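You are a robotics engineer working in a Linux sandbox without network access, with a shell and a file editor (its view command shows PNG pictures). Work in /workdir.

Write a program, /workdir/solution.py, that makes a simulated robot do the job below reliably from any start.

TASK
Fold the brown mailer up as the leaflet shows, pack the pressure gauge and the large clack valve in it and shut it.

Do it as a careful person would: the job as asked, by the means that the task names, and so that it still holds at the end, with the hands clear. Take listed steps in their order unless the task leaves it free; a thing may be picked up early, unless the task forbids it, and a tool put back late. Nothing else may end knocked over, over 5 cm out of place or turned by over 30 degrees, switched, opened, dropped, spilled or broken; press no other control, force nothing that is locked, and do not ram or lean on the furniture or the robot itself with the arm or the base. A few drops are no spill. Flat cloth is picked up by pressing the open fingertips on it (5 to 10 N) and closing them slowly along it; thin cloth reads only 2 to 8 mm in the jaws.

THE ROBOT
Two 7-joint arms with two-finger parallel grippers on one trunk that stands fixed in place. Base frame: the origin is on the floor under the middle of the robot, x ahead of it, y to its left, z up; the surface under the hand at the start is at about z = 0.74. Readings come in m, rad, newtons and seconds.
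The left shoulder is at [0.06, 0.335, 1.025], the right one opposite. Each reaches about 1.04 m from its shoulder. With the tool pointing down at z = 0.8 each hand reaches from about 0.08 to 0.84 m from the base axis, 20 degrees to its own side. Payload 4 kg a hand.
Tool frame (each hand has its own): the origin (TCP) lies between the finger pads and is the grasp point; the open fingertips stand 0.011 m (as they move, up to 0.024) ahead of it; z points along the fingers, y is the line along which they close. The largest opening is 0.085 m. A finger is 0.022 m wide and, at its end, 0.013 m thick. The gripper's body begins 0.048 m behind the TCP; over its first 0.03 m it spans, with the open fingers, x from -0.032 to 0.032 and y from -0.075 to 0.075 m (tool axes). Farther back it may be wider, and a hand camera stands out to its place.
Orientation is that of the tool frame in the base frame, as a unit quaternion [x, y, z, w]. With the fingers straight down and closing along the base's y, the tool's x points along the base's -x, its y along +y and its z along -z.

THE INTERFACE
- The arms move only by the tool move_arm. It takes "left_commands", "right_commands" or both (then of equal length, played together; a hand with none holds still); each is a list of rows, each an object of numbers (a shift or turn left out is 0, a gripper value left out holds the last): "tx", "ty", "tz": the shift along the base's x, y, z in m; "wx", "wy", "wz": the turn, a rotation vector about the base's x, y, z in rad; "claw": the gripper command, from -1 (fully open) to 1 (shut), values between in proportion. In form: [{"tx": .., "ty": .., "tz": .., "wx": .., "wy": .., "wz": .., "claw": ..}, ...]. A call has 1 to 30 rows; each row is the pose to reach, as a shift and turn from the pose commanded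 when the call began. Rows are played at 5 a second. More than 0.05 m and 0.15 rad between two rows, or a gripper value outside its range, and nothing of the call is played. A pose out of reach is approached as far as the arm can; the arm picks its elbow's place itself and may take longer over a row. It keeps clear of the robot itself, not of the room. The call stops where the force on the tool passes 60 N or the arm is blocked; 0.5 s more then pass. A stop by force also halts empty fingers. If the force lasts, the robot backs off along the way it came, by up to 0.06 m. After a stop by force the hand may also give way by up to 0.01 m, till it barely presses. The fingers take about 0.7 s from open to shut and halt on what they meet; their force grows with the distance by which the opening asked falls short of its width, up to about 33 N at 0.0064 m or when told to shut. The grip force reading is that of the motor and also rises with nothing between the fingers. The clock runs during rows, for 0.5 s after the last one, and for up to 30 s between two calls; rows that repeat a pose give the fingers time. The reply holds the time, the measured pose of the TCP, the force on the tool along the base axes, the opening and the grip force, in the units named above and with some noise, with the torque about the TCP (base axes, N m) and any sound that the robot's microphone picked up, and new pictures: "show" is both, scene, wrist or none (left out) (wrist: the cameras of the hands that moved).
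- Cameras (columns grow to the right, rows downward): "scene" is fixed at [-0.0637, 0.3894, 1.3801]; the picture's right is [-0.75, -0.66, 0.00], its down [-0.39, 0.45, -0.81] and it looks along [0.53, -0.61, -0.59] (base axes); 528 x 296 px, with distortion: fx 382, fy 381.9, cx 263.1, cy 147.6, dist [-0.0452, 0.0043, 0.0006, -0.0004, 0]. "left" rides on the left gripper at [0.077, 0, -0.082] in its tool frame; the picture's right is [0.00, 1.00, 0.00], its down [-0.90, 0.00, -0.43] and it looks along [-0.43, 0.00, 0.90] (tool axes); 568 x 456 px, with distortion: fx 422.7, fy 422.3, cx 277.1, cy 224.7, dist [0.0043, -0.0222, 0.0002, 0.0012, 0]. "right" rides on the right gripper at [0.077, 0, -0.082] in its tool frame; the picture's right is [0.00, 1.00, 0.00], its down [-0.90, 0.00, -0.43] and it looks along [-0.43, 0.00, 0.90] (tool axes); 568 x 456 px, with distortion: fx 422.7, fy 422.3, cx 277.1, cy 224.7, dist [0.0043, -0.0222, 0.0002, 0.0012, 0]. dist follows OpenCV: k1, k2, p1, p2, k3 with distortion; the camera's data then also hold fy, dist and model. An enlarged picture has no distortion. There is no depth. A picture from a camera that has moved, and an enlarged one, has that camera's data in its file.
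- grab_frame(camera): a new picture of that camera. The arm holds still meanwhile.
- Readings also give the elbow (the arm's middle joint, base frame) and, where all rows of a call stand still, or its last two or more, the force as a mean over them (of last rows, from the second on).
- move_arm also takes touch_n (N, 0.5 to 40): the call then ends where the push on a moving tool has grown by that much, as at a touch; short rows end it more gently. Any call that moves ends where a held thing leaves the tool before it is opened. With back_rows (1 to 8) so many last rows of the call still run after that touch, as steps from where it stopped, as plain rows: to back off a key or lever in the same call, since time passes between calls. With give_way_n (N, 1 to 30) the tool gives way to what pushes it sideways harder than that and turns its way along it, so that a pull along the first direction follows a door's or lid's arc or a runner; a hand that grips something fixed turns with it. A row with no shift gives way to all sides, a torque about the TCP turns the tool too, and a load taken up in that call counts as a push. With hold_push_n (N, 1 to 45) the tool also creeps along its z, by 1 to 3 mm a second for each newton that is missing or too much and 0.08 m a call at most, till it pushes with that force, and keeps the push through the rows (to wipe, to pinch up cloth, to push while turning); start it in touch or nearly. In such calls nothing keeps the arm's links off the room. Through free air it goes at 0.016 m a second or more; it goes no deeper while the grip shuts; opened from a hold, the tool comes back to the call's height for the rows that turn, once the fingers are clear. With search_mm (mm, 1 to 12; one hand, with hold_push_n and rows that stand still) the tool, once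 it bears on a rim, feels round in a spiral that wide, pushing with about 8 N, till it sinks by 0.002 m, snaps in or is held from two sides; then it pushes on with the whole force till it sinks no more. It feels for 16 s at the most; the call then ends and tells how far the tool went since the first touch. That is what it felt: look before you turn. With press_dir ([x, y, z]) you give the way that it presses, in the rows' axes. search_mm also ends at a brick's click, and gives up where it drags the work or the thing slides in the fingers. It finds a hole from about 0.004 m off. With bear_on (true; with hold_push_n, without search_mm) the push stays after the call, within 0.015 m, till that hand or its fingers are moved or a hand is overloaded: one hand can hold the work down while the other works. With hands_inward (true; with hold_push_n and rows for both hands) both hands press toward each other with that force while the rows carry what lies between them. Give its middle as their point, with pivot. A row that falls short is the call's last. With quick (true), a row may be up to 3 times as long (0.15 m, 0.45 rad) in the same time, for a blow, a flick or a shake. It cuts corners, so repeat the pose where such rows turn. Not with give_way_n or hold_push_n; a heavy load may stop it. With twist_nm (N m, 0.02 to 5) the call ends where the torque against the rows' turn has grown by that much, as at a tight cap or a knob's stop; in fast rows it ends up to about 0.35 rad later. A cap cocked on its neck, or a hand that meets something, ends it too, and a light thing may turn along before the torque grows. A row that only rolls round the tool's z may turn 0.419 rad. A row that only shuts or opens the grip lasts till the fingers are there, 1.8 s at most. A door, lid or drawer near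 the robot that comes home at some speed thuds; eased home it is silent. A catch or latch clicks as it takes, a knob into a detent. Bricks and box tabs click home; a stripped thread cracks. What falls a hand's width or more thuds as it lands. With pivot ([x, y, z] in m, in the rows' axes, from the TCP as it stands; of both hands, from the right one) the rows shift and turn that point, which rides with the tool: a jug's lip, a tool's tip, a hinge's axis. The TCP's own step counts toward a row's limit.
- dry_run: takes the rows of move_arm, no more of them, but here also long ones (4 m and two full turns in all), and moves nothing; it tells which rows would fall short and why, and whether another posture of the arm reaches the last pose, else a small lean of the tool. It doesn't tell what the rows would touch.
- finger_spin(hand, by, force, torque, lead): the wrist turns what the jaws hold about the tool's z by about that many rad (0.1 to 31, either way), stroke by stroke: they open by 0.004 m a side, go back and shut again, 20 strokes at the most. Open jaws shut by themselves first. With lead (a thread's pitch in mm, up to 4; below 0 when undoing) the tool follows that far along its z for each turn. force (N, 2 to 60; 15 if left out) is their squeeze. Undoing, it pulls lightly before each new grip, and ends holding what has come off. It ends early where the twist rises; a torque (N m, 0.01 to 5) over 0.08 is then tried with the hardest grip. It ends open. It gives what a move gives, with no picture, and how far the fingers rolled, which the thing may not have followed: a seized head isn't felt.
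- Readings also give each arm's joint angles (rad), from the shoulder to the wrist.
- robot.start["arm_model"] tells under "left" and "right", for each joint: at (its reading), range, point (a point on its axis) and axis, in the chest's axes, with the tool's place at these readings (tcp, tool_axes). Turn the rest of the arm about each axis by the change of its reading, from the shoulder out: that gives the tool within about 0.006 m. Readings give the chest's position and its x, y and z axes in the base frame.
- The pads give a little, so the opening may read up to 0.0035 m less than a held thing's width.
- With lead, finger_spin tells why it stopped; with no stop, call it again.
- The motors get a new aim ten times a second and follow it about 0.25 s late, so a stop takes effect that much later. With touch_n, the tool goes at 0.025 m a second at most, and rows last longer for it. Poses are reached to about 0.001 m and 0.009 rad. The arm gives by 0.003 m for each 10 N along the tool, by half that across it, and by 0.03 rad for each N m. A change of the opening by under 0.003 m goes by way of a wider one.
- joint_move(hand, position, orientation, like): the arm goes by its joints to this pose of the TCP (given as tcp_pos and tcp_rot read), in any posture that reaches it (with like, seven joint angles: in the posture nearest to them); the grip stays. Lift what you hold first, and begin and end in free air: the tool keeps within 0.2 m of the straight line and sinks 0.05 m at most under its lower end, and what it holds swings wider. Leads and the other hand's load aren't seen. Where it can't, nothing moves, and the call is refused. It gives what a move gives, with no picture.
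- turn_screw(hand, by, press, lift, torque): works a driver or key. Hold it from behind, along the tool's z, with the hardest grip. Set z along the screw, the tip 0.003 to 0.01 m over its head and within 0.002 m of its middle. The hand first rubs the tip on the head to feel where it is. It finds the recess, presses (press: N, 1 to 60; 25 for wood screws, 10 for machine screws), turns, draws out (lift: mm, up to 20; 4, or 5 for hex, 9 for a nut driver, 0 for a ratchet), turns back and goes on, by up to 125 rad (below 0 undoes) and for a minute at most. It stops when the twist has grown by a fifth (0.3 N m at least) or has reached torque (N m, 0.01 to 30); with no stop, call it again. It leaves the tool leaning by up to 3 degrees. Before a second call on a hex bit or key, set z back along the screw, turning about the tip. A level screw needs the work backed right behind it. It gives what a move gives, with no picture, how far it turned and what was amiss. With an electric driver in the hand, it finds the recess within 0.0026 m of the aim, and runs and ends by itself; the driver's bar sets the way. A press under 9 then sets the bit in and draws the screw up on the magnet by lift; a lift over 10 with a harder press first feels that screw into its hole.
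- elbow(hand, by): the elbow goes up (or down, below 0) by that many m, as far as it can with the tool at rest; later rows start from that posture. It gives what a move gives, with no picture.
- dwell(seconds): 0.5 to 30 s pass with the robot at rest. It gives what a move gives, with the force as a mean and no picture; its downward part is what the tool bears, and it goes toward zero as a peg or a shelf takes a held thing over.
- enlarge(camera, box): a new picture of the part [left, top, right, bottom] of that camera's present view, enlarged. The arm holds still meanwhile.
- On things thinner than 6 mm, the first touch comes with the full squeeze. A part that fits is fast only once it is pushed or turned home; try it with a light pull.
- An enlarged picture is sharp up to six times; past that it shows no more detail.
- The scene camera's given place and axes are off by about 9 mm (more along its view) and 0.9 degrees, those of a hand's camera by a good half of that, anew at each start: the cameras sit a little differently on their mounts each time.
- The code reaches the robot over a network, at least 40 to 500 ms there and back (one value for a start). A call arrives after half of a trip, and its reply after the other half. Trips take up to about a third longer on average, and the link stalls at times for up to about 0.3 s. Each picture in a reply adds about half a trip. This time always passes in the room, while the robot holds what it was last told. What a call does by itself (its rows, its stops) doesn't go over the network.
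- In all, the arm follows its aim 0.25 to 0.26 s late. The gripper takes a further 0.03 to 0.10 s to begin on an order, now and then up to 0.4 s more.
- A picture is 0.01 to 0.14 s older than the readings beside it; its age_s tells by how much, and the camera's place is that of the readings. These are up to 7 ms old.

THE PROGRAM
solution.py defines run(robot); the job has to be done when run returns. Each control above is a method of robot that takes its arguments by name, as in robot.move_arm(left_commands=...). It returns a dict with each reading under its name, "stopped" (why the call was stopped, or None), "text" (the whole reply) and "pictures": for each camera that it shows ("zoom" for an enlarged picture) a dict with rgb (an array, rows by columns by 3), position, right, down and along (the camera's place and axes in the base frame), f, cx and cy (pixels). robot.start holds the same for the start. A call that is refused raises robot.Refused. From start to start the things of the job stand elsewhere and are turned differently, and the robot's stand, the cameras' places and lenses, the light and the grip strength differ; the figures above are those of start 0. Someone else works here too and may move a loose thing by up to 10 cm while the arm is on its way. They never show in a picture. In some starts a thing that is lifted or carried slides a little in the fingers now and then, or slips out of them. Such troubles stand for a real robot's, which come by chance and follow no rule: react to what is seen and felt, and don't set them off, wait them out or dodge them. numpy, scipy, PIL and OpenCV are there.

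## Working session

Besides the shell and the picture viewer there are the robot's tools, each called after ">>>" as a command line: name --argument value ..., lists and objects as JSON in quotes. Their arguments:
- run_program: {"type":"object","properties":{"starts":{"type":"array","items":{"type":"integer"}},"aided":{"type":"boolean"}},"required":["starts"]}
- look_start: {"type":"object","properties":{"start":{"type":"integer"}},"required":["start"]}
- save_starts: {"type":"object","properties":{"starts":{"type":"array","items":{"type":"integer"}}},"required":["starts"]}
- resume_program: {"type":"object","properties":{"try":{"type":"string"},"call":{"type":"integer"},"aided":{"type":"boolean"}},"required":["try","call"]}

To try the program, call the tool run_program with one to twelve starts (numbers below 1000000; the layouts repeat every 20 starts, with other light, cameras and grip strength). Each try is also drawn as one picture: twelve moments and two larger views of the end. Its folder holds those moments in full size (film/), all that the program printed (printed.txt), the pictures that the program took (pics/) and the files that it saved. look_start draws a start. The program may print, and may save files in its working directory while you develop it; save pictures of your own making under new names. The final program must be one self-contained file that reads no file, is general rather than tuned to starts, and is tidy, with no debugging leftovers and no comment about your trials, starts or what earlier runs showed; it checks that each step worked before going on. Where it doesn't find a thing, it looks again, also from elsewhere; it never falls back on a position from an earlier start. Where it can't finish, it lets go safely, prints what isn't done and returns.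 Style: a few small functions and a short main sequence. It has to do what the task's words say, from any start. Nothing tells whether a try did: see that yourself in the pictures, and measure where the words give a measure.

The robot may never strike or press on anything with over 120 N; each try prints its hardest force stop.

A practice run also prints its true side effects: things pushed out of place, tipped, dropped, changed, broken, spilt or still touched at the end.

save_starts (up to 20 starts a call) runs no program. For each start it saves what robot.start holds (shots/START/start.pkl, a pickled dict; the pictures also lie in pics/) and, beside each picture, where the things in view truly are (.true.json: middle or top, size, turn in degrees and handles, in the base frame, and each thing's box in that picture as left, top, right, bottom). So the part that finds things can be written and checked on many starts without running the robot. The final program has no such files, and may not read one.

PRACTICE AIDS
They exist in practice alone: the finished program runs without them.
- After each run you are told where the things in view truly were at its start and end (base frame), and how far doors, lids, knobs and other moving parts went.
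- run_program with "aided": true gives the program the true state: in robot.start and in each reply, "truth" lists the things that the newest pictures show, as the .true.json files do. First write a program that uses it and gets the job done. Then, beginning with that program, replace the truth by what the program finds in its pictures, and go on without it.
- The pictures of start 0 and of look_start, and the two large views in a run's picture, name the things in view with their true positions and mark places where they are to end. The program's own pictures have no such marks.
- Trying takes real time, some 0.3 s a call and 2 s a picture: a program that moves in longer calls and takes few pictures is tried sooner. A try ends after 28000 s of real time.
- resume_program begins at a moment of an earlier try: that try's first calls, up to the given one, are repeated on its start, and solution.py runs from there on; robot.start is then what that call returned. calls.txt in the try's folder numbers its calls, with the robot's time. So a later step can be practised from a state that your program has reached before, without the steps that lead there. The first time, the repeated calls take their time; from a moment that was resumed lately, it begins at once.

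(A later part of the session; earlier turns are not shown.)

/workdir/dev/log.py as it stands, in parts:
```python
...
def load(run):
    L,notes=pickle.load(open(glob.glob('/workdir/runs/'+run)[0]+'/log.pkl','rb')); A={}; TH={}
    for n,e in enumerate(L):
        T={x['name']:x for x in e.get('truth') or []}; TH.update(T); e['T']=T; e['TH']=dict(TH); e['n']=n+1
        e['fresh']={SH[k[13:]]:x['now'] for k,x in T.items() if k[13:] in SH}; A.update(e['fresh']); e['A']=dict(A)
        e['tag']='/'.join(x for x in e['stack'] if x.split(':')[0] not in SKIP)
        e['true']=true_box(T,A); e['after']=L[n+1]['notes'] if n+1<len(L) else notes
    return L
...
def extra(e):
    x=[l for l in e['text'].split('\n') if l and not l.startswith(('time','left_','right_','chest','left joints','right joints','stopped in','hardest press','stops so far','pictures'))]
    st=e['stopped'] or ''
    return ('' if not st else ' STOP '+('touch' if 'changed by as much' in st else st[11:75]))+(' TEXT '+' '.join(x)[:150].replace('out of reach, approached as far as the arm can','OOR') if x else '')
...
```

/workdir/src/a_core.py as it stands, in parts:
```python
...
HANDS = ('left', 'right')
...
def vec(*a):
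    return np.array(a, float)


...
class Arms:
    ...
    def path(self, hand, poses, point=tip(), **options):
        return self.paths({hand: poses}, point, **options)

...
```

>>> run_program --starts '[34,38,22,24,33,37,25,26]' --aided true

```text
start 34: the program ran to its end; ended at 767 s after 293 calls; force stops 0; side effects: none; picture: runs/065_start34/film.png
truly, at the start (base frame, m): brown mailer middle [0.494, -0.078, 0.741], turned 163.0 degrees; pressure gauge middle [0.422, 0.115, 0.748], turned -173.0 degrees; brown mailer inside top [0.493, -0.081, 0.743], turned 163.0 degrees; large clack valve middle [0.507, 0.274, 0.749], turned 156.0 degrees; brown mailer back wall middle [0.47, -0.156, 0.741], turned to -0.0 degrees (shut 90.0, open 0.0); brown mailer left back ear middle [0.569, -0.184, 0.741], turned to 0.0 degrees (shut 90.0, open 0.0); brown mailer lid middle [0.448, -0.233, 0.741], turned to -0.0 degrees (shut 90.0, open 0.0); brown mailer left lid wing middle [0.538, -0.26, 0.741], turned to 0.0 degrees (shut 90.0, open 0.0); brown mailer left outer wall middle [0.603, -0.11, 0.741], turned to -0.0 degrees (shut 90.0, open 0.0); brown mailer left wall top middle [0.636, -0.12, 0.741], turned to -0.0 degrees (shut 90.0, open 0.0); brown mailer tuck flap middle [0.426, -0.307, 0.741], turned to -0.0 degrees (shut 90.0, open 0.0); brown mailer right back ear middle [0.373, -0.126, 0.741], turned to 0.0 degrees (shut 90.0, open 0.0); brown mailer right lid wing middle [0.357, -0.207, 0.741], turned to 0.0 degrees (shut 90.0, open 0.0); brown mailer left inner wall middle [0.667, -0.129, 0.741], turned to -0.0 degrees (shut 90.0, open 0.0); brown mailer front wall middle [0.517, 0.001, 0.741], turned to 0.0 degrees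 (shut 90.0, open 0.0); brown mailer left front ear middle [0.615, -0.03, 0.741], turned to -0.0 degrees (shut 90.0, open 0.0)
truly, at the end (base frame, m): brown mailer middle [0.431, -0.129, 0.741], turned -88.0 degrees; brown mailer left wall top middle [0.429, -0.049, 0.803], turned to 84.2 degrees (shut 90.0, open 0.0); brown mailer left lid wing middle [0.43, -0.057, 0.779], turned to 89.1 degrees (shut 90.0, open 0.0); brown mailer left outer wall middle [0.429, -0.046, 0.772], turned to 89.6 degrees (shut 90.0, open 0.0); brown mailer left inner wall middle [0.429, -0.053, 0.774], turned to 95.1 degrees (shut 90.0, open 0.0); brown mailer left front ear middle [0.398, -0.05, 0.772], turned to 89.4 degrees (shut 90.0, open 0.0); brown mailer lid middle [0.431, -0.129, 0.801], turned to 90.1 degrees (shut 90.0, open 0.0); brown mailer tuck flap middle [0.382, -0.13, 0.773], turned to 89.3 degrees (shut 90.0, open 0.0); brown mailer back wall middle [0.482, -0.128, 0.772], turned to 91.3 degrees (shut 90.0, open 0.0); brown mailer front wall middle [0.377, -0.131, 0.772], turned to 86.1 degrees (shut 90.0, open 0.0); brown mailer right wall top middle [0.433, -0.209, 0.803], turned to 87.1 degrees (shut 90.0, open 0.0); brown mailer right front ear middle [0.402, -0.21, 0.772], turned to 89.4 degrees (shut 90.0, open 0.0); brown mailer right outer wall middle [0.433, -0.213, 0.772], turned to 89.5 degrees (shut 90.0, open 0.0); brown mailer right inner wall middle [0.433, -0.205, 0.773], turned to 92.2 degrees (shut 90.0, open 0.0); green t-shirt middle [0.457, -0.559, 0.773]; whistle disc middle [0.459, 0.393, 0.758], turned -90.0 degrees
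truly, parts that move: brown mailer back wall turns from 90 (shut) to 0 (open) degrees: -0 at the start, -0.1 to 148.3 on the way, 91.3 at the end; brown mailer left back ear turns from 90 (shut) to 0 (open) degrees: 0 at the start, -27.8 to 149.7 on the way, 89.5 at the end; brown mailer lid turns from 90 (shut) to 0 (open) degrees: -0 at the start, -0.4 to 90.2 on the way, 90.1 at the end; brown mailer left lid wing turns from 90 (shut) to 0 (open) degrees: 0 at the start, 0 to 172 on the way, 89.1 at the end; brown mailer left outer wall turns from 90 (shut) to 0 (open) degrees: -0 at the start, -1.1 to 90.4 on the way, 89.6 at the end; brown mailer left wall top turns from 90 (shut) to 0 (open) degrees: -0 at the start, -1.1 to 97.9 on the way, 84.2 at the end; brown mailer tuck flap turns from 90 (shut) to 0 (open) degrees: -0 at the start, -0 to 110.1 on the way, 89.3 at the end; brown mailer right back ear turns from 90 (shut) to 0 (open) degrees: 0 at the start, -27.8 to 151.9 on the way, 89.4 at the end
The mailer is folded, packed and shut.

start 38: the program ran to its end; ended at 851 s after 335 calls; force stops 0; side effects: none; picture: runs/065_start38/film.png
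truly, at the start (base frame, m): brown mailer middle [0.506, -0.248, 0.741], turned 6.0 degrees; pressure gauge middle [0.479, 0.139, 0.748], turned -64.0 degrees; brown mailer inside top [0.506, -0.244, 0.743], turned 6.0 degrees; large clack valve middle [0.556, 0.101, 0.749], turned -138.0 degrees; brown mailer front wall middle [0.515, -0.33, 0.741], turned to 0.0 degrees (shut 90.0, open 0.0); brown mailer right front ear middle [0.617, -0.318, 0.741], turned to -0.0 degrees (shut 90.0, open 0.0); brown mailer right outer wall middle [0.62, -0.237, 0.741], turned to -0.0 degrees (shut 90.0, open 0.0); brown mailer right wall top middle [0.653, -0.233, 0.741], turned to -0.0 degrees (shut 90.0, open 0.0); brown mailer left front ear middle [0.413, -0.339, 0.741], turned to -0.0 degrees (shut 90.0, open 0.0); brown mailer back wall middle [0.498, -0.167, 0.741], turned to -0.0 degrees (shut 90.0, open 0.0); brown mailer left outer wall middle [0.393, -0.26, 0.741], turned to -0.0 degrees (shut 90.0, open 0.0); brown mailer right back ear middle [0.6, -0.158, 0.741], turned to 0.0 degrees (shut 90.0, open 0.0); brown mailer right inner wall middle [0.686, -0.23, 0.741], turned to -0.0 degrees (shut 90.0, open 0.0); brown mailer tuck flap middle [0.482, -0.011, 0.741], turned to -0.0 degrees (shut 90.0, open 0.0); whistle bowl middle [0.527, 0.245, 0.799], turned -90.0 degrees; brown mailer left wall top middle [0.359, -0.264, 0.741], turned to -0.0 degrees (shut 90.0, open 0.0)
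truly, at the end (base frame, m): brown mailer middle [0.425, -0.127, 0.741], turned -88.0 degrees; brown mailer left wall top middle [0.423, -0.047, 0.803], turned to 84.4 degrees (shut 90.0, open 0.0); brown mailer left lid wing middle [0.424, -0.054, 0.778], turned to 89.1 degrees (shut 90.0, open 0.0); brown mailer left outer wall middle [0.423, -0.043, 0.772], turned to 89.6 degrees (shut 90.0, open 0.0); brown mailer left inner wall middle [0.423, -0.05, 0.774], turned to 94.9 degrees (shut 90.0, open 0.0); brown mailer left front ear middle [0.392, -0.048, 0.772], turned to 89.4 degrees (shut 90.0, open 0.0); brown mailer lid middle [0.426, -0.127, 0.801], turned to 90.7 degrees (shut 90.0, open 0.0); brown mailer back wall middle [0.476, -0.125, 0.772], turned to 91.3 degrees (shut 90.0, open 0.0); brown mailer tuck flap middle [0.376, -0.128, 0.772], turned to 88.7 degrees (shut 90.0, open 0.0); brown mailer front wall middle [0.372, -0.128, 0.772], turned to 86.1 degrees (shut 90.0, open 0.0); brown mailer right wall top middle [0.428, -0.207, 0.803], turned to 89.5 degrees (shut 90.0, open 0.0); brown mailer right front ear middle [0.397, -0.208, 0.772], turned to 89.4 degrees (shut 90.0, open 0.0); brown mailer right outer wall middle [0.428, -0.21, 0.772], turned to 89.5 degrees (shut 90.0, open 0.0); brown mailer right inner wall middle [0.427, -0.203, 0.773], turned to 89.8 degrees (shut 90.0, open 0.0); whistle disc middle [0.459, 0.243, 0.758], turned -90.0 degrees; whistle bowl middle [0.527, 0.245, 0.799], turned -90.0 degrees
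truly, parts that move: brown mailer front wall turns from 90 (shut) to 0 (open) degrees: 0 at the start, -0.1 to 146.8 on the way, 86.1 at the end; brown mailer right front ear turns from 90 (shut) to 0 (open) degrees: -0 at the start, -27.9 to 150.3 on the way, 89.4 at the end; brown mailer right outer wall turns from 90 (shut) to 0 (open) degrees: -0 at the start, -0.1 to 90.4 on the way, 89.5 at the end; brown mailer right wall top turns from 90 (shut) to 0 (open) degrees: -0 at the start, -1.4 to 98.8 on the way, 89.5 at the end; brown mailer left front ear turns from 90 (shut) to 0 (open) degrees: -0 at the start, -27.9 to 153.6 on the way, 89.4 at the end; brown mailer back wall turns from 90 (shut) to 0 (open) degrees: -0 at the start, -0.1 to 147.7 on the way, 91.3 at the end; brown mailer left outer wall turns from 90 (shut) to 0 (open) degrees: -0 at the start, -1.1 to 90.4 on the way, 89.6 at the end; brown mailer right back ear turns from 90 (shut) to 0 (open) degrees: 0 at the start, -27.4 to 152.8 on the way, 89.4 at the end
The mailer is folded, packed and shut.

start 22: the program ran to its end; ended at 28 s after 16 calls; force stops 0; side effects: none; picture: runs/065_start22/film.png
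truly, at the start (base frame, m): brown mailer middle [0.353, -0.259, 0.741], turned -111.0 degrees; pressure gauge middle [0.372, 0.082, 0.748], turned -174.0 degrees; brown mailer inside top [0.357, -0.261, 0.743], turned -111.0 degrees; large clack valve middle [0.431, 0.149, 0.749], turned 23.0 degrees; whistle bowl middle [0.527, 0.245, 0.799], turned -90.0 degrees; brown mailer right lid wing middle [0.472, -0.405, 0.741], turned to 0.0 degrees (shut 90.0, open 0.0); whistle disc middle [0.459, 0.243, 0.758], turned -90.0 degrees; brown mailer right back ear middle [0.392, -0.383, 0.741], turned to 0.0 degrees (shut 90.0, open 0.0); brown mailer lid middle [0.505, -0.317, 0.741], turned to -0.0 degrees (shut 90.0, open 0.0); brown mailer left inner wall middle [0.417, -0.09, 0.741], turned to -0.0 degrees (shut 90.0, open 0.0); brown mailer tuck flap middle [0.577, -0.344, 0.741], turned to -0.0 degrees (shut 90.0, open 0.0); brown mailer back wall middle [0.43, -0.288, 0.741], turned to -0.0 degrees (shut 90.0, open 0.0); copper washer middle [0.463, 0.3, 0.759], turned -90.0 degrees; whistle bell middle [0.533, 0.315, 0.773], turned -90.0 degrees; brown mailer right outer wall middle [0.313, -0.366, 0.741], turned to -0.0 degrees (shut 90.0, open 0.0); brown mailer left wall top middle [0.406, -0.121, 0.741], turned to -0.0 degrees (shut 90.0, open 0.0)
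truly, at the end (base frame, m): brown mailer middle [0.353, -0.259, 0.741], turned -111.0 degrees; pressure gauge middle [0.372, 0.082, 0.748], turned -174.0 degrees; brown mailer inside top [0.357, -0.261, 0.743], turned -111.0 degrees; large clack valve middle [0.431, 0.149, 0.749], turned 23.0 degrees; brown mailer left front ear middle [0.314, -0.135, 0.741], turned to -0.0 degrees (shut 90.0, open 0.0); brown mailer left wall top middle [0.406, -0.121, 0.741], turned to -0.0 degrees (shut 90.0, open 0.0); brown mailer right inner wall middle [0.289, -0.428, 0.741], turned to -0.0 degrees (shut 90.0, open 0.0); brown mailer right wall top middle [0.301, -0.397, 0.741], turned to -0.0 degrees (shut 90.0, open 0.0); brown mailer left outer wall middle [0.394, -0.152, 0.741], turned to -0.0 degrees (shut 90.0, open 0.0); brown mailer left inner wall middle [0.417, -0.09, 0.741], turned to -0.0 degrees (shut 90.0, open 0.0); brown mailer right back ear middle [0.392, -0.383, 0.741], turned to 0.0 degrees (shut 90.0, open 0.0); brown mailer right outer wall middle [0.313, -0.366, 0.741], turned to -0.0 degrees (shut 90.0, open 0.0); brown mailer right lid wing middle [0.472, -0.405, 0.741], turned to 0.0 degrees (shut 90.0, open 0.0); brown mailer left back ear middle [0.465, -0.192, 0.741], turned to 0.0 degrees (shut 90.0, open 0.0); brown mailer front wall middle [0.277, -0.23, 0.741], turned to 0.0 degrees (shut 90.0, open 0.0); brown mailer right front ear middle [0.242, -0.326, 0.741], turned to -0.0 degrees (shut 90.0, open 0.0)
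truly, parts that move: brown mailer right lid wing turns from 90 (shut) to 0 (open) degrees: 0 at the start, 0 to 0 on the way, 0 at the end; brown mailer right back ear turns from 90 (shut) to 0 (open) degrees: 0 at the start, 0 to 0 on the way, 0 at the end; brown mailer lid turns from 90 (shut) to 0 (open) degrees: -0 at the start, -0 to -0 on the way, -0 at the end; brown mailer left inner wall turns from 90 (shut) to 0 (open) degrees: -0 at the start, -0 to -0 on the way, -0 at the end; brown mailer tuck flap turns from 90 (shut) to 0 (open) degrees: -0 at the start, -0 to -0 on the way, -0 at the end; brown mailer back wall turns from 90 (shut) to 0 (open) degrees: -0 at the start, -0 to -0 on the way, -0 at the end; brown mailer right outer wall turns from 90 (shut) to 0 (open) degrees: -0 at the start, -0 to -0 on the way, -0 at the end; brown mailer left wall top turns from 90 (shut) to 0 (open) degrees: -0 at the start, -0 to -0 on the way, -0 at the end
Not done: row 1 steps farther than a row can; nothing moved

start 24: the program ran to its end; ended at 30 s after 16 calls; force stops 0; side effects: none; picture: runs/065_start24/film.png
truly, at the start (base frame, m): brown mailer middle [0.408, -0.259, 0.741], turned -99.0 degrees; pressure gauge middle [0.456, 0.113, 0.748], turned -128.0 degrees; brown mailer inside top [0.412, -0.26, 0.743], turned -99.0 degrees; large clack valve middle [0.393, 0.026, 0.749], turned -164.0 degrees; brown mailer right lid wing middle [0.554, -0.378, 0.741], turned to 0.0 degrees (shut 90.0, open 0.0); brown mailer right back ear middle [0.472, -0.373, 0.741], turned to 0.0 degrees (shut 90.0, open 0.0); brown mailer right inner wall middle [0.38, -0.438, 0.741], turned to -0.0 degrees (shut 90.0, open 0.0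); green t-shirt middle [0.407, -0.709, 0.773]; whistle bowl middle [0.477, 0.245, 0.799], turned -90.0 degrees; brown mailer right wall top middle [0.385, -0.406, 0.741], turned to -0.0 degrees (shut 90.0, open 0.0); brown mailer right outer wall middle [0.391, -0.372, 0.741], turned to -0.0 degrees (shut 90.0, open 0.0); whistle disc middle [0.409, 0.243, 0.758], turned -90.0 degrees; brown mailer left inner wall middle [0.436, -0.081, 0.741], turned to -0.0 degrees (shut 90.0, open 0.0); brown mailer lid middle [0.569, -0.285, 0.741], turned to -0.0 degrees (shut 90.0, open 0.0); whistle bell middle [0.483, 0.315, 0.773], turned -90.0 degrees; brown mailer tuck flap middle [0.645, -0.297, 0.741], turned to -0.0 degrees (shut 90.0, open 0.0)
truly, at the end (base frame, m): brown mailer middle [0.408, -0.259, 0.741], turned -99.0 degrees; pressure gauge middle [0.456, 0.113, 0.748], turned -128.0 degrees; brown mailer inside top [0.412, -0.26, 0.743], turned -99.0 degrees; large clack valve middle [0.393, 0.026, 0.749], turned -164.0 degrees; brown mailer left wall top middle [0.431, -0.113, 0.741], turned to -0.0 degrees (shut 90.0, open 0.0); brown mailer left inner wall middle [0.436, -0.081, 0.741], turned to -0.0 degrees (shut 90.0, open 0.0); brown mailer right inner wall middle [0.38, -0.438, 0.741], turned to -0.0 degrees (shut 90.0, open 0.0); brown mailer right wall top middle [0.385, -0.406, 0.741], turned to -0.0 degrees (shut 90.0, open 0.0); brown mailer left outer wall middle [0.426, -0.147, 0.741], turned to -0.0 degrees (shut 90.0, open 0.0); brown mailer right outer wall middle [0.391, -0.372, 0.741], turned to -0.0 degrees (shut 90.0, open 0.0); brown mailer right back ear middle [0.472, -0.373, 0.741], turned to 0.0 degrees (shut 90.0, open 0.0);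 brown mailer left front ear middle [0.345, -0.146, 0.741], turned to -0.0 degrees (shut 90.0, open 0.0); brown mailer left back ear middle [0.504, -0.171, 0.741], turned to 0.0 degrees (shut 90.0, open 0.0); brown mailer right front ear middle [0.313, -0.348, 0.741], turned to -0.0 degrees (shut 90.0, open 0.0); brown mailer right lid wing middle [0.554, -0.378, 0.741], turned to 0.0 degrees (shut 90.0, open 0.0); brown mailer front wall middle [0.328, -0.247, 0.741], turned to 0.0 degrees (shut 90.0, open 0.0)
truly, parts that move: brown mailer right lid wing turns from 90 (shut) to 0 (open) degrees: 0 at the start, 0 to 0 on the way, 0 at the end; brown mailer right back ear turns from 90 (shut) to 0 (open) degrees: 0 at the start, 0 to 0 on the way, 0 at the end; brown mailer right inner wall turns from 90 (shut) to 0 (open) degrees: -0 at the start, -0 to -0 on the way, -0 at the end; brown mailer right wall top turns from 90 (shut) to 0 (open) degrees: -0 at the start, -0 to -0 on the way, -0 at the end; brown mailer right outer wall turns from 90 (shut) to 0 (open) degrees: -0 at the start, -0 to -0 on the way, -0 at the end; brown mailer left inner wall turns from 90 (shut) to 0 (open) degrees: -0 at the start, -0 to -0 on the way, -0 at the end; brown mailer lid turns from 90 (shut) to 0 (open) degrees: -0 at the start, -0 to -0 on the way, -0 at the end; brown mailer tuck flap turns from 90 (shut) to 0 (open) degrees: -0 at the start, -0 to -0 on the way, -0 at the end
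Not done: row 1 steps farther than a row can; nothing moved

start 33: the program ran to its end; ended at 30 s after 16 calls; force stops 0; side effects: none; picture: runs/065_start33/film.png
truly, at the start (base frame, m): brown mailer middle [0.322, -0.256, 0.741], turned -76.0 degrees; pressure gauge middle [0.383, 0.017, 0.748], turned 147.0 degrees; brown mailer inside top [0.326, -0.255, 0.743], turned -76.0 degrees; large clack valve middle [0.477, -0.002, 0.749], turned -37.0 degrees; brown mailer left inner wall middle [0.277, -0.081, 0.741], turned to -0.0 degrees (shut 90.0, open 0.0); brown mailer left back ear middle [0.375, -0.137, 0.741], turned to 0.0 degrees (shut 90.0, open 0.0); brown mailer left wall top middle [0.286, -0.113, 0.741], turned to -0.0 degrees (shut 90.0, open 0.0); brown mailer left lid wing middle [0.456, -0.124, 0.741], turned to 0.0 degrees (shut 90.0, open 0.0); brown mailer right inner wall middle [0.367, -0.431, 0.741], turned to -0.0 degrees (shut 90.0, open 0.0); brown mailer left outer wall middle [0.294, -0.145, 0.741], turned to -0.0 degrees (shut 90.0, open 0.0); brown mailer right wall top middle [0.359, -0.399, 0.741], turned to -0.0 degrees (shut 90.0, open 0.0); brown mailer right back ear middle [0.426, -0.335, 0.741], turned to 0.0 degrees (shut 90.0, open 0.0); whistle bowl middle [0.477, 0.245, 0.799], turned -90.0 degrees; green t-shirt middle [0.407, -0.709, 0.773]; whistle disc middle [0.409, 0.243, 0.758], turned -90.0 degrees; brown mailer right lid wing middle [0.503, -0.307, 0.741], turned to 0.0 degrees (shut 90.0, open 0.0)
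truly, at the end (base frame, m): brown mailer middle [0.322, -0.256, 0.741], turned -76.0 degrees; pressure gauge middle [0.383, 0.017, 0.748], turned 147.0 degrees; brown mailer inside top [0.326, -0.255, 0.743], turned -76.0 degrees; large clack valve middle [0.477, -0.002, 0.749], turned -37.0 degrees; brown mailer right wall top middle [0.359, -0.399, 0.741], turned to -0.0 degrees (shut 90.0, open 0.0); brown mailer right inner wall middle [0.367, -0.431, 0.741], turned to -0.0 degrees (shut 90.0, open 0.0); brown mailer left inner wall middle [0.277, -0.081, 0.741], turned to -0.0 degrees (shut 90.0, open 0.0); brown mailer left wall top middle [0.286, -0.113, 0.741], turned to -0.0 degrees (shut 90.0, open 0.0); brown mailer right outer wall middle [0.351, -0.366, 0.741], turned to -0.0 degrees (shut 90.0, open 0.0); brown mailer right front ear middle [0.27, -0.375, 0.741], turned to -0.0 degrees (shut 90.0, open 0.0); brown mailer left outer wall middle [0.294, -0.145, 0.741], turned to -0.0 degrees (shut 90.0, open 0.0); brown mailer left back ear middle [0.375, -0.137, 0.741], turned to 0.0 degrees (shut 90.0, open 0.0); brown mailer right back ear middle [0.426, -0.335, 0.741], turned to 0.0 degrees (shut 90.0, open 0.0); brown mailer left lid wing middle [0.456, -0.124, 0.741], turned to 0.0 degrees (shut 90.0, open 0.0); brown mailer left front ear middle [0.219, -0.177, 0.741], turned to -0.0 degrees (shut 90.0, open 0.0); brown mailer front wall middle [0.243, -0.276, 0.741], turned to 0.0 degrees (shut 90.0, open 0.0)
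truly, parts that move: brown mailer left inner wall turns from 90 (shut) to 0 (open) degrees: -0 at the start, -0 to -0 on the way, -0 at the end; brown mailer left back ear turns from 90 (shut) to 0 (open) degrees: 0 at the start, 0 to 0 on the way, 0 at the end; brown mailer left wall top turns from 90 (shut) to 0 (open) degrees: -0 at the start, -0 to -0 on the way, -0 at the end; brown mailer left lid wing turns from 90 (shut) to 0 (open) degrees: 0 at the start, 0 to 0 on the way, 0 at the end; brown mailer right inner wall turns from 90 (shut) to 0 (open) degrees: -0 at the start, -0 to -0 on the way, -0 at the end; brown mailer left outer wall turns from 90 (shut) to 0 (open) degrees: -0 at the start, -0 to -0 on the way, -0 at the end; brown mailer right wall top turns from 90 (shut) to 0 (open) degrees: -0 at the start, -0 to -0 on the way, -0 at the end; brown mailer right back ear turns from 90 (shut) to 0 (open) degrees: 0 at the start, 0 to 0 on the way, 0 at the end
Not done: row 1 steps farther than a row can; nothing moved

start 37: the program ran to its end; ended at 785 s after 297 calls; force stops 0; side effects: none; picture: runs/065_start37/film.png
truly, at the start (base frame, m): brown mailer middle [0.461, -0.058, 0.741], turned 178.0 degrees; pressure gauge middle [0.38, 0.209, 0.748], turned -45.0 degrees; brown mailer inside top [0.461, -0.062, 0.743], turned 178.0 degrees; large clack valve middle [0.545, 0.113, 0.749], turned 165.0 degrees; whistle bowl middle [0.527, 0.345, 0.799], turned -90.0 degrees; whistle disc middle [0.459, 0.343, 0.758], turned -90.0 degrees; whistle bell middle [0.533, 0.415, 0.773], turned -90.0 degrees; brown mailer left back ear middle [0.561, -0.142, 0.741], turned to 0.0 degrees (shut 90.0, open 0.0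); copper washer middle [0.463, 0.4, 0.759], turned -90.0 degrees; brown mailer back wall middle [0.459, -0.141, 0.741], turned to -0.0 degrees (shut 90.0, open 0.0); brown mailer left lid wing middle [0.55, -0.224, 0.741], turned to 0.0 degrees (shut 90.0, open 0.0); brown mailer lid middle [0.456, -0.221, 0.741], turned to -0.0 degrees (shut 90.0, open 0.0); brown mailer left outer wall middle [0.575, -0.062, 0.741], turned to -0.0 degrees (shut 90.0, open 0.0); brown mailer left wall top middle [0.609, -0.063, 0.741], turned to -0.0 degrees (shut 90.0, open 0.0); brown mailer front wall middle [0.464, 0.023, 0.741], turned to 0.0 degrees (shut 90.0, open 0.0); brown mailer left inner wall middle [0.642, -0.065, 0.741], turned to -0.0 degrees (shut 90.0, open 0.0)
truly, at the end (base frame, m): brown mailer middle [0.428, -0.127, 0.741], turned -91.0 degrees; brown mailer left wall top middle [0.429, -0.047, 0.803], turned to 87.7 degrees (shut 90.0, open 0.0); brown mailer left outer wall middle [0.429, -0.043, 0.772], turned to 89.5 degrees (shut 90.0, open 0.0); brown mailer left lid wing middle [0.43, -0.055, 0.778], turned to 89.6 degrees (shut 90.0, open 0.0); brown mailer left inner wall middle [0.429, -0.051, 0.773], turned to 91.6 degrees (shut 90.0, open 0.0); brown mailer left front ear middle [0.398, -0.046, 0.772], turned to 89.4 degrees (shut 90.0, open 0.0); brown mailer lid middle [0.428, -0.127, 0.8], turned to 91.1 degrees (shut 90.0, open 0.0); brown mailer tuck flap middle [0.379, -0.126, 0.771], turned to 88.4 degrees (shut 90.0, open 0.0); brown mailer back wall middle [0.478, -0.128, 0.772], turned to 91.3 degrees (shut 90.0, open 0.0); brown mailer front wall middle [0.374, -0.126, 0.772], turned to 85.2 degrees (shut 90.0, open 0.0); brown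 mailer right wall top middle [0.426, -0.207, 0.803], turned to 88.6 degrees (shut 90.0, open 0.0); brown mailer right front ear middle [0.394, -0.206, 0.772], turned to 89.4 degrees (shut 90.0, open 0.0); brown mailer right outer wall middle [0.426, -0.211, 0.772], turned to 89.5 degrees (shut 90.0, open 0.0); brown mailer right inner wall middle [0.426, -0.203, 0.773], turned to 90.7 degrees (shut 90.0, open 0.0); green t-shirt middle [0.457, -0.609, 0.773]; mailer leaflet middle [0.83, -0.122, 0.873], turned -92.0 degrees
truly, parts that move: brown mailer left back ear turns from 90 (shut) to 0 (open) degrees: 0 at the start, -27.8 to 148.7 on the way, 89.5 at the end; brown mailer back wall turns from 90 (shut) to 0 (open) degrees: -0 at the start, -0.2 to 148.2 on the way, 91.3 at the end; brown mailer left lid wing turns from 90 (shut) to 0 (open) degrees: 0 at the start, 0 to 172 on the way, 89.6 at the end; brown mailer lid turns from 90 (shut) to 0 (open) degrees: -0 at the start, -0.2 to 91.1 on the way, 91.1 at the end; brown mailer left outer wall turns from 90 (shut) to 0 (open) degrees: -0 at the start, -0.3 to 90.4 on the way, 89.5 at the end; brown mailer left wall top turns from 90 (shut) to 0 (open) degrees: -0 at the start, -1.1 to 95.6 on the way, 87.7 at the end; brown mailer front wall turns from 90 (shut) to 0 (open) degrees: 0 at the start, -0.1 to 146 on the way, 85.2 at the end; brown mailer left inner wall turns from 90 (shut) to 0 (open) degrees: -0 at the start, -0 to 104.9 on the way, 91.6 at the end
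The mailer is folded, packed and shut.

start 25: the program ran to its end; ended at 765 s after 291 calls; force stops 0; side effects: none; picture: runs/065_start25/film.png
truly, at the start (base frame, m): brown mailer middle [0.456, 0.004, 0.741], turned -120.0 degrees; pressure gauge middle [0.401, 0.263, 0.748], turned -79.0 degrees; brown mailer inside top [0.459, 0.002, 0.743], turned -120.0 degrees; large clack valve middle [0.351, 0.155, 0.749], turned 26.0 degrees; brown mailer right front ear middle [0.335, -0.046, 0.741], turned to -0.0 degrees (shut 90.0, open 0.0); brown mailer right outer wall middle [0.399, -0.095, 0.741], turned to -0.0 degrees (shut 90.0, open 0.0); brown mailer right wall top middle [0.383, -0.125, 0.741], turned to -0.0 degrees (shut 90.0, open 0.0); brown mailer front wall middle [0.385, 0.044, 0.741], turned to 0.0 degrees (shut 90.0, open 0.0); brown mailer right inner wall middle [0.366, -0.153, 0.741], turned to -0.0 degrees (shut 90.0, open 0.0); whistle bowl middle [0.527, 0.395, 0.799], turned -90.0 degrees; brown mailer right back ear middle [0.475, -0.125, 0.741], turned to 0.0 degrees (shut 90.0, open 0.0); brown mailer back wall middle [0.527, -0.037, 0.741], turned to -0.0 degrees (shut 90.0, open 0.0); whistle disc middle [0.459, 0.393, 0.758], turned -90.0 degrees; brown mailer left inner wall middle [0.545, 0.161, 0.741], turned to -0.0 degrees (shut 90.0, open 0.0); brown mailer left front ear middle [0.436, 0.133, 0.741], turned to -0.0 degrees (shut 90.0, open 0.0); whistle bell middle [0.533, 0.465, 0.773], turned -90.0 degrees
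truly, at the end (base frame, m): brown mailer middle [0.422, -0.122, 0.741], turned -91.0 degrees; brown mailer left wall top middle [0.423, -0.042, 0.803], turned to 85.0 degrees (shut 90.0, open 0.0); brown mailer left lid wing middle [0.424, -0.05, 0.779], turned to 89.5 degrees (shut 90.0, open 0.0); brown mailer left outer wall middle [0.424, -0.039, 0.772], turned to 89.6 degrees (shut 90.0, open 0.0); brown mailer left inner wall middle [0.423, -0.046, 0.773], turned to 94.3 degrees (shut 90.0, open 0.0); brown mailer lid middle [0.423, -0.122, 0.801], turned to 90.4 degrees (shut 90.0, open 0.0); brown mailer tuck flap middle [0.373, -0.121, 0.773], turned to 89.0 degrees (shut 90.0, open 0.0); brown mailer back wall middle [0.473, -0.123, 0.772], turned to 91.3 degrees (shut 90.0, open 0.0); brown mailer front wall middle [0.369, -0.121, 0.772], turned to 86.5 degrees (shut 90.0, open 0.0); brown mailer right wall top middle [0.421, -0.202, 0.803], turned to 88.8 degrees (shut 90.0, open 0.0); brown mailer right front ear middle [0.391, -0.202, 0.772], turned to 89.4 degrees (shut 90.0, open 0.0); brown mailer right lid wing middle [0.422, -0.194, 0.779], turned to 89.4 degrees (shut 90.0, open 0.0); brown mailer right outer wall middle [0.421, -0.206, 0.772], turned to 89.5 degrees (shut 90.0, open 0.0); brown mailer right inner wall middle [0.421, -0.198, 0.773], turned to 90.5 degrees (shut 90.0, open 0.0); green t-shirt middle [0.457, -0.559, 0.773]; mailer leaflet middle [0.831, -0.109, 0.873], turned -89.0 degrees
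truly, parts that move: brown mailer right front ear turns from 90 (shut) to 0 (open) degrees: -0 at the start, -27.9 to 150.8 on the way, 89.4 at the end; brown mailer right outer wall turns from 90 (shut) to 0 (open) degrees: -0 at the start, -0.1 to 90.4 on the way, 89.5 at the end; brown mailer right wall top turns from 90 (shut) to 0 (open) degrees: -0 at the start, -1.6 to 97.7 on the way, 88.8 at the end; brown mailer front wall turns from 90 (shut) to 0 (open) degrees: 0 at the start, -0.1 to 146.9 on the way, 86.5 at the end; brown mailer right inner wall turns from 90 (shut) to 0 (open) degrees: -0 at the start, -0 to 108.2 on the way, 90.5 at the end; brown mailer right back ear turns from 90 (shut) to 0 (open) degrees: 0 at the start, -26.5 to 153.3 on the way, 89.4 at the end; brown mailer back wall turns from 90 (shut) to 0 (open) degrees: -0 at the start, -0 to 147.5 on the way, 91.3 at the end; brown mailer left inner wall turns from 90 (shut) to 0 (open) degrees: -0 at the start, -0 to 100 on the way, 94.3 at the end
The mailer is folded, packed and shut.

start 26: the program ran to its end; ended at 30 s after 16 calls; force stops 0; side effects: none; picture: runs/065_start26/film.png
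truly, at the start (base frame, m): brown mailer middle [0.345, -0.204, 0.741], turned -68.0 degrees; pressure gauge middle [0.505, 0.029, 0.748], turned 154.0 degrees; brown mailer inside top [0.349, -0.203, 0.743], turned -68.0 degrees; large clack valve middle [0.445, 0.187, 0.749], turned -87.0 degrees; brown mailer right back ear middle [0.458, -0.269, 0.741], turned to 0.0 degrees (shut 90.0, open 0.0); brown mailer right inner wall middle [0.413, -0.372, 0.741], turned to -0.0 degrees (shut 90.0, open 0.0); brown mailer right lid wing middle [0.531, -0.231, 0.741], turned to 0.0 degrees (shut 90.0, open 0.0); brown mailer right wall top middle [0.401, -0.341, 0.741], turned to -0.0 degrees (shut 90.0, open 0.0); brown mailer right outer wall middle [0.388, -0.31, 0.741], turned to -0.0 degrees (shut 90.0, open 0.0); brown mailer left back ear middle [0.382, -0.079, 0.741], turned to 0.0 degrees (shut 90.0, open 0.0); brown mailer left inner wall middle [0.278, -0.036, 0.741], turned to -0.0 degrees (shut 90.0, open 0.0); brown mailer left lid wing middle [0.461, -0.056, 0.741], turned to 0.0 degrees (shut 90.0, open 0.0); brown mailer left wall top middle [0.29, -0.067, 0.741], turned to -0.0 degrees (shut 90.0, open 0.0); brown mailer back wall middle [0.422, -0.173, 0.741], turned to -0.0 degrees (shut 90.0, open 0.0); brown mailer lid middle [0.496, -0.143, 0.741], turned to -0.0 degrees (shut 90.0, open 0.0); brown mailer left outer wall middle [0.303, -0.098, 0.741], turned to -0.0 degrees (shut 90.0, open 0.0)
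truly, at the end (base frame, m): brown mailer middle [0.345, -0.204, 0.741], turned -68.0 degrees; pressure gauge middle [0.505, 0.029, 0.748], turned 154.0 degrees; brown mailer inside top [0.349, -0.203, 0.743], turned -68.0 degrees; large clack valve middle [0.445, 0.187, 0.749], turned -87.0 degrees; brown mailer right wall top middle [0.401, -0.341, 0.741], turned to -0.0 degrees (shut 90.0, open 0.0); brown mailer right front ear middle [0.309, -0.329, 0.741], turned to -0.0 degrees (shut 90.0, open 0.0); brown mailer right inner wall middle [0.413, -0.372, 0.741], turned to -0.0 degrees (shut 90.0, open 0.0); brown mailer right outer wall middle [0.388, -0.31, 0.741], turned to -0.0 degrees (shut 90.0, open 0.0); brown mailer left back ear middle [0.382, -0.079, 0.741], turned to 0.0 degrees (shut 90.0, open 0.0); brown mailer left inner wall middle [0.278, -0.036, 0.741], turned to -0.0 degrees (shut 90.0, open 0.0); brown mailer left wall top middle [0.29, -0.067, 0.741], turned to -0.0 degrees (shut 90.0, open 0.0); brown mailer left outer wall middle [0.303, -0.098, 0.741], turned to -0.0 degrees (shut 90.0, open 0.0); brown mailer left lid wing middle [0.461, -0.056, 0.741], turned to 0.0 degrees (shut 90.0, open 0.0); brown mailer right back ear middle [0.458, -0.269, 0.741], turned to 0.0 degrees (shut 90.0, open 0.0); brown mailer front wall middle [0.27, -0.234, 0.741], turned to 0.0 degrees (shut 90.0, open 0.0); brown mailer back wall middle [0.422, -0.173, 0.741], turned to -0.0 degrees (shut 90.0, open 0.0)
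truly, parts that move: brown mailer right back ear turns from 90 (shut) to 0 (open) degrees: 0 at the start, 0 to 0 on the way, 0 at the end; brown mailer right inner wall turns from 90 (shut) to 0 (open) degrees: -0 at the start, -0 to -0 on the way, -0 at the end; brown mailer right lid wing turns from 90 (shut) to 0 (open) degrees: 0 at the start, 0 to 0 on the way, 0 at the end; brown mailer right wall top turns from 90 (shut) to 0 (open) degrees: -0 at the start, -0 to -0 on the way, -0 at the end; brown mailer right outer wall turns from 90 (shut) to 0 (open) degrees: -0 at the start, -0 to -0 on the way, -0 at the end; brown mailer left back ear turns from 90 (shut) to 0 (open) degrees: 0 at the start, 0 to 0 on the way, 0 at the end; brown mailer left inner wall turns from 90 (shut) to 0 (open) degrees: -0 at the start, -0 to -0 on the way, -0 at the end; brown mailer left lid wing turns from 90 (shut) to 0 (open) degrees: 0 at the start, 0 to 0 on the way, 0 at the end
Not done: row 1 steps farther than a row can; nothing moved
```

```bash
cd /workdir; python3 - <<'E'
import sys; sys.path.insert(0,'dev')
from log import *
for s in (22,24,33,26):
    L=load('065_start%d'%s)
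    for e in L:
        if 'out of reach' in e['text']: print(s,e['n'],e['tag'],[l for l in e['text'].split('\n') if 'out of reach' in l][0][:10],extra(e)[15:170],{h[0]:(np.round(e[h+'_tcp_pos'],2).tolist(),np.round(e[h+'_joint angles'],1).tolist()) for h in HANDS if h+' hand out' in e['text']})
for r in sorted(glob.glob('runs/06[45]_*')):
    L=load(r.split('/')[-1]); last={}
    for e in L:
        for k,x in e['T'].items():
            if k.startswith(('brown','pressure','large clack')) or 'centre' not in x: continue
            p=1000*vec(*x['centre'])
            if k in last and norm(p-last[k][0])>1.5: print(r[5:],k,last[k][1],e['n'],e['tag'][:50],np.round(last[k][0]),np.round(p),x.get('yaw'),np.round(e['box']))
            last[k]=p,e['n']
E
python3 dev/summ.py '065_start3[478]' 065_start25
```

```text
22 11 survey:480/look:458 right hand d OOR: row 6 (row 6: the arm would meet the other arm; short by 0.005 m and 0.122 rad) {'r': ([0.35, -0.44, 1.03], [0.9, 0.6, 1.9, 1.9, -0.6, 1.5, -3.1])}
24 11 survey:480/look:458 right hand d OOR: row 7 (row 7: the arm would meet the other arm; short by 0.003 m and 0.087 rad) {'r': ([0.42, -0.44, 1.03], [0.7, 0.8, 1.9, 1.7, -0.8, 1.7, -3.1])}
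33 11 survey:480/look:458 right hand d OOR: row 6 (row 6: the arm would meet the other arm; short by 0.003 m and 0.087 rad) {'r': ([0.33, -0.42, 1.03], [1.0, 0.6, 2.0, 2.0, -0.5, 1.5, -3.1])}
26 11 survey:480/look:458 right hand d OOR: row 9 (row 9: the arm would meet the other arm; short by 0.003 m and 0.087 rad) {'r': ([0.35, -0.36, 1.03], [1.0, 0.8, 2.1, 1.9, -0.7, 1.7, -3.1])}
064_start12 mailer leaflet 126 127 raise_back:754 [ 774. -195.  873.] [ 777. -195.  873.] -89.0 [ 381. -122.  -89.]
065_start34: park[24] slide[38] cb[74] 14 rf[90] 87 rb[112] 87/87/1 ears[136] off0,6,3 74/60/86/85/86/86 sq[161] off0,6,2 87/88 bend[177] 12/3/13/2 pinch[184] 76/79 sides[186] 86/88/94/94/13/12 latch[192] 86/86/84/95/87/92 pack[220] off-6,-1,0 wing[256] 172/0 wing[261] 172/159 tuck[266] off1,5,1 54/4 nudge[271] off3,4,2 88/90 shut[277] 90/89/86
065_start37: park[24] slide[39] cb[69] 14 rf[85] 86 rb[107] 86/86/0 ears[131] off4,5,2 76/81/84/85/86/86 sq[165] off4,5,2 87/88 bend[181] 13/2/12/2 pinch[188] 74/77 sides[190] 85/88/94/93/15/14 latch[196] 85/85/88/92/89/90 pack[224] off-8,0,0 wing[259] 172/0 wing[264] 172/155 tuck[269] off1,5,1 54/3 nudge[274] off2,4,1 90/89 shut[280] 91/88/85
065_start38: park[24] park[41] slide[55] f20 cb[89] 14 rf[105] 87 rb[127] 87/87/1 ears[151] off4,-3,5 80/77/88/97/85/87 sq[185] 87/88 bend[200] 13/2/14/1 pinch[207] 76/76 sides[209] 86/88/95/97/12/11 latch[215] off4,4,0 86/86/84/95/90/89 pack[244] wing[298] 172/1 wing[303] 172/157 tuck[308] 55/3 nudge[313] off2,4,1 89/90 shut[319] 91/89/86
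065_start25: park[24] slide[38] cb[64] 14 rf[80] 87 rb[102] 87/86/1 ears[126] off1,4,3 77/58/87/85/86/87 sq[151] off1,4,3 88/87 bend[167] 12/2/11/2 pinch[174] 77/77 sides[176] 87/87/94/94/13/13 latch[182] 87/86/85/94/89/90 pack[212] off-6,0,0 wing[254] 172/0 wing[259] 172/155 tuck[264] 54/3 nudge[269] off2,4,0 90/89 shut[275] 90/89/86
```

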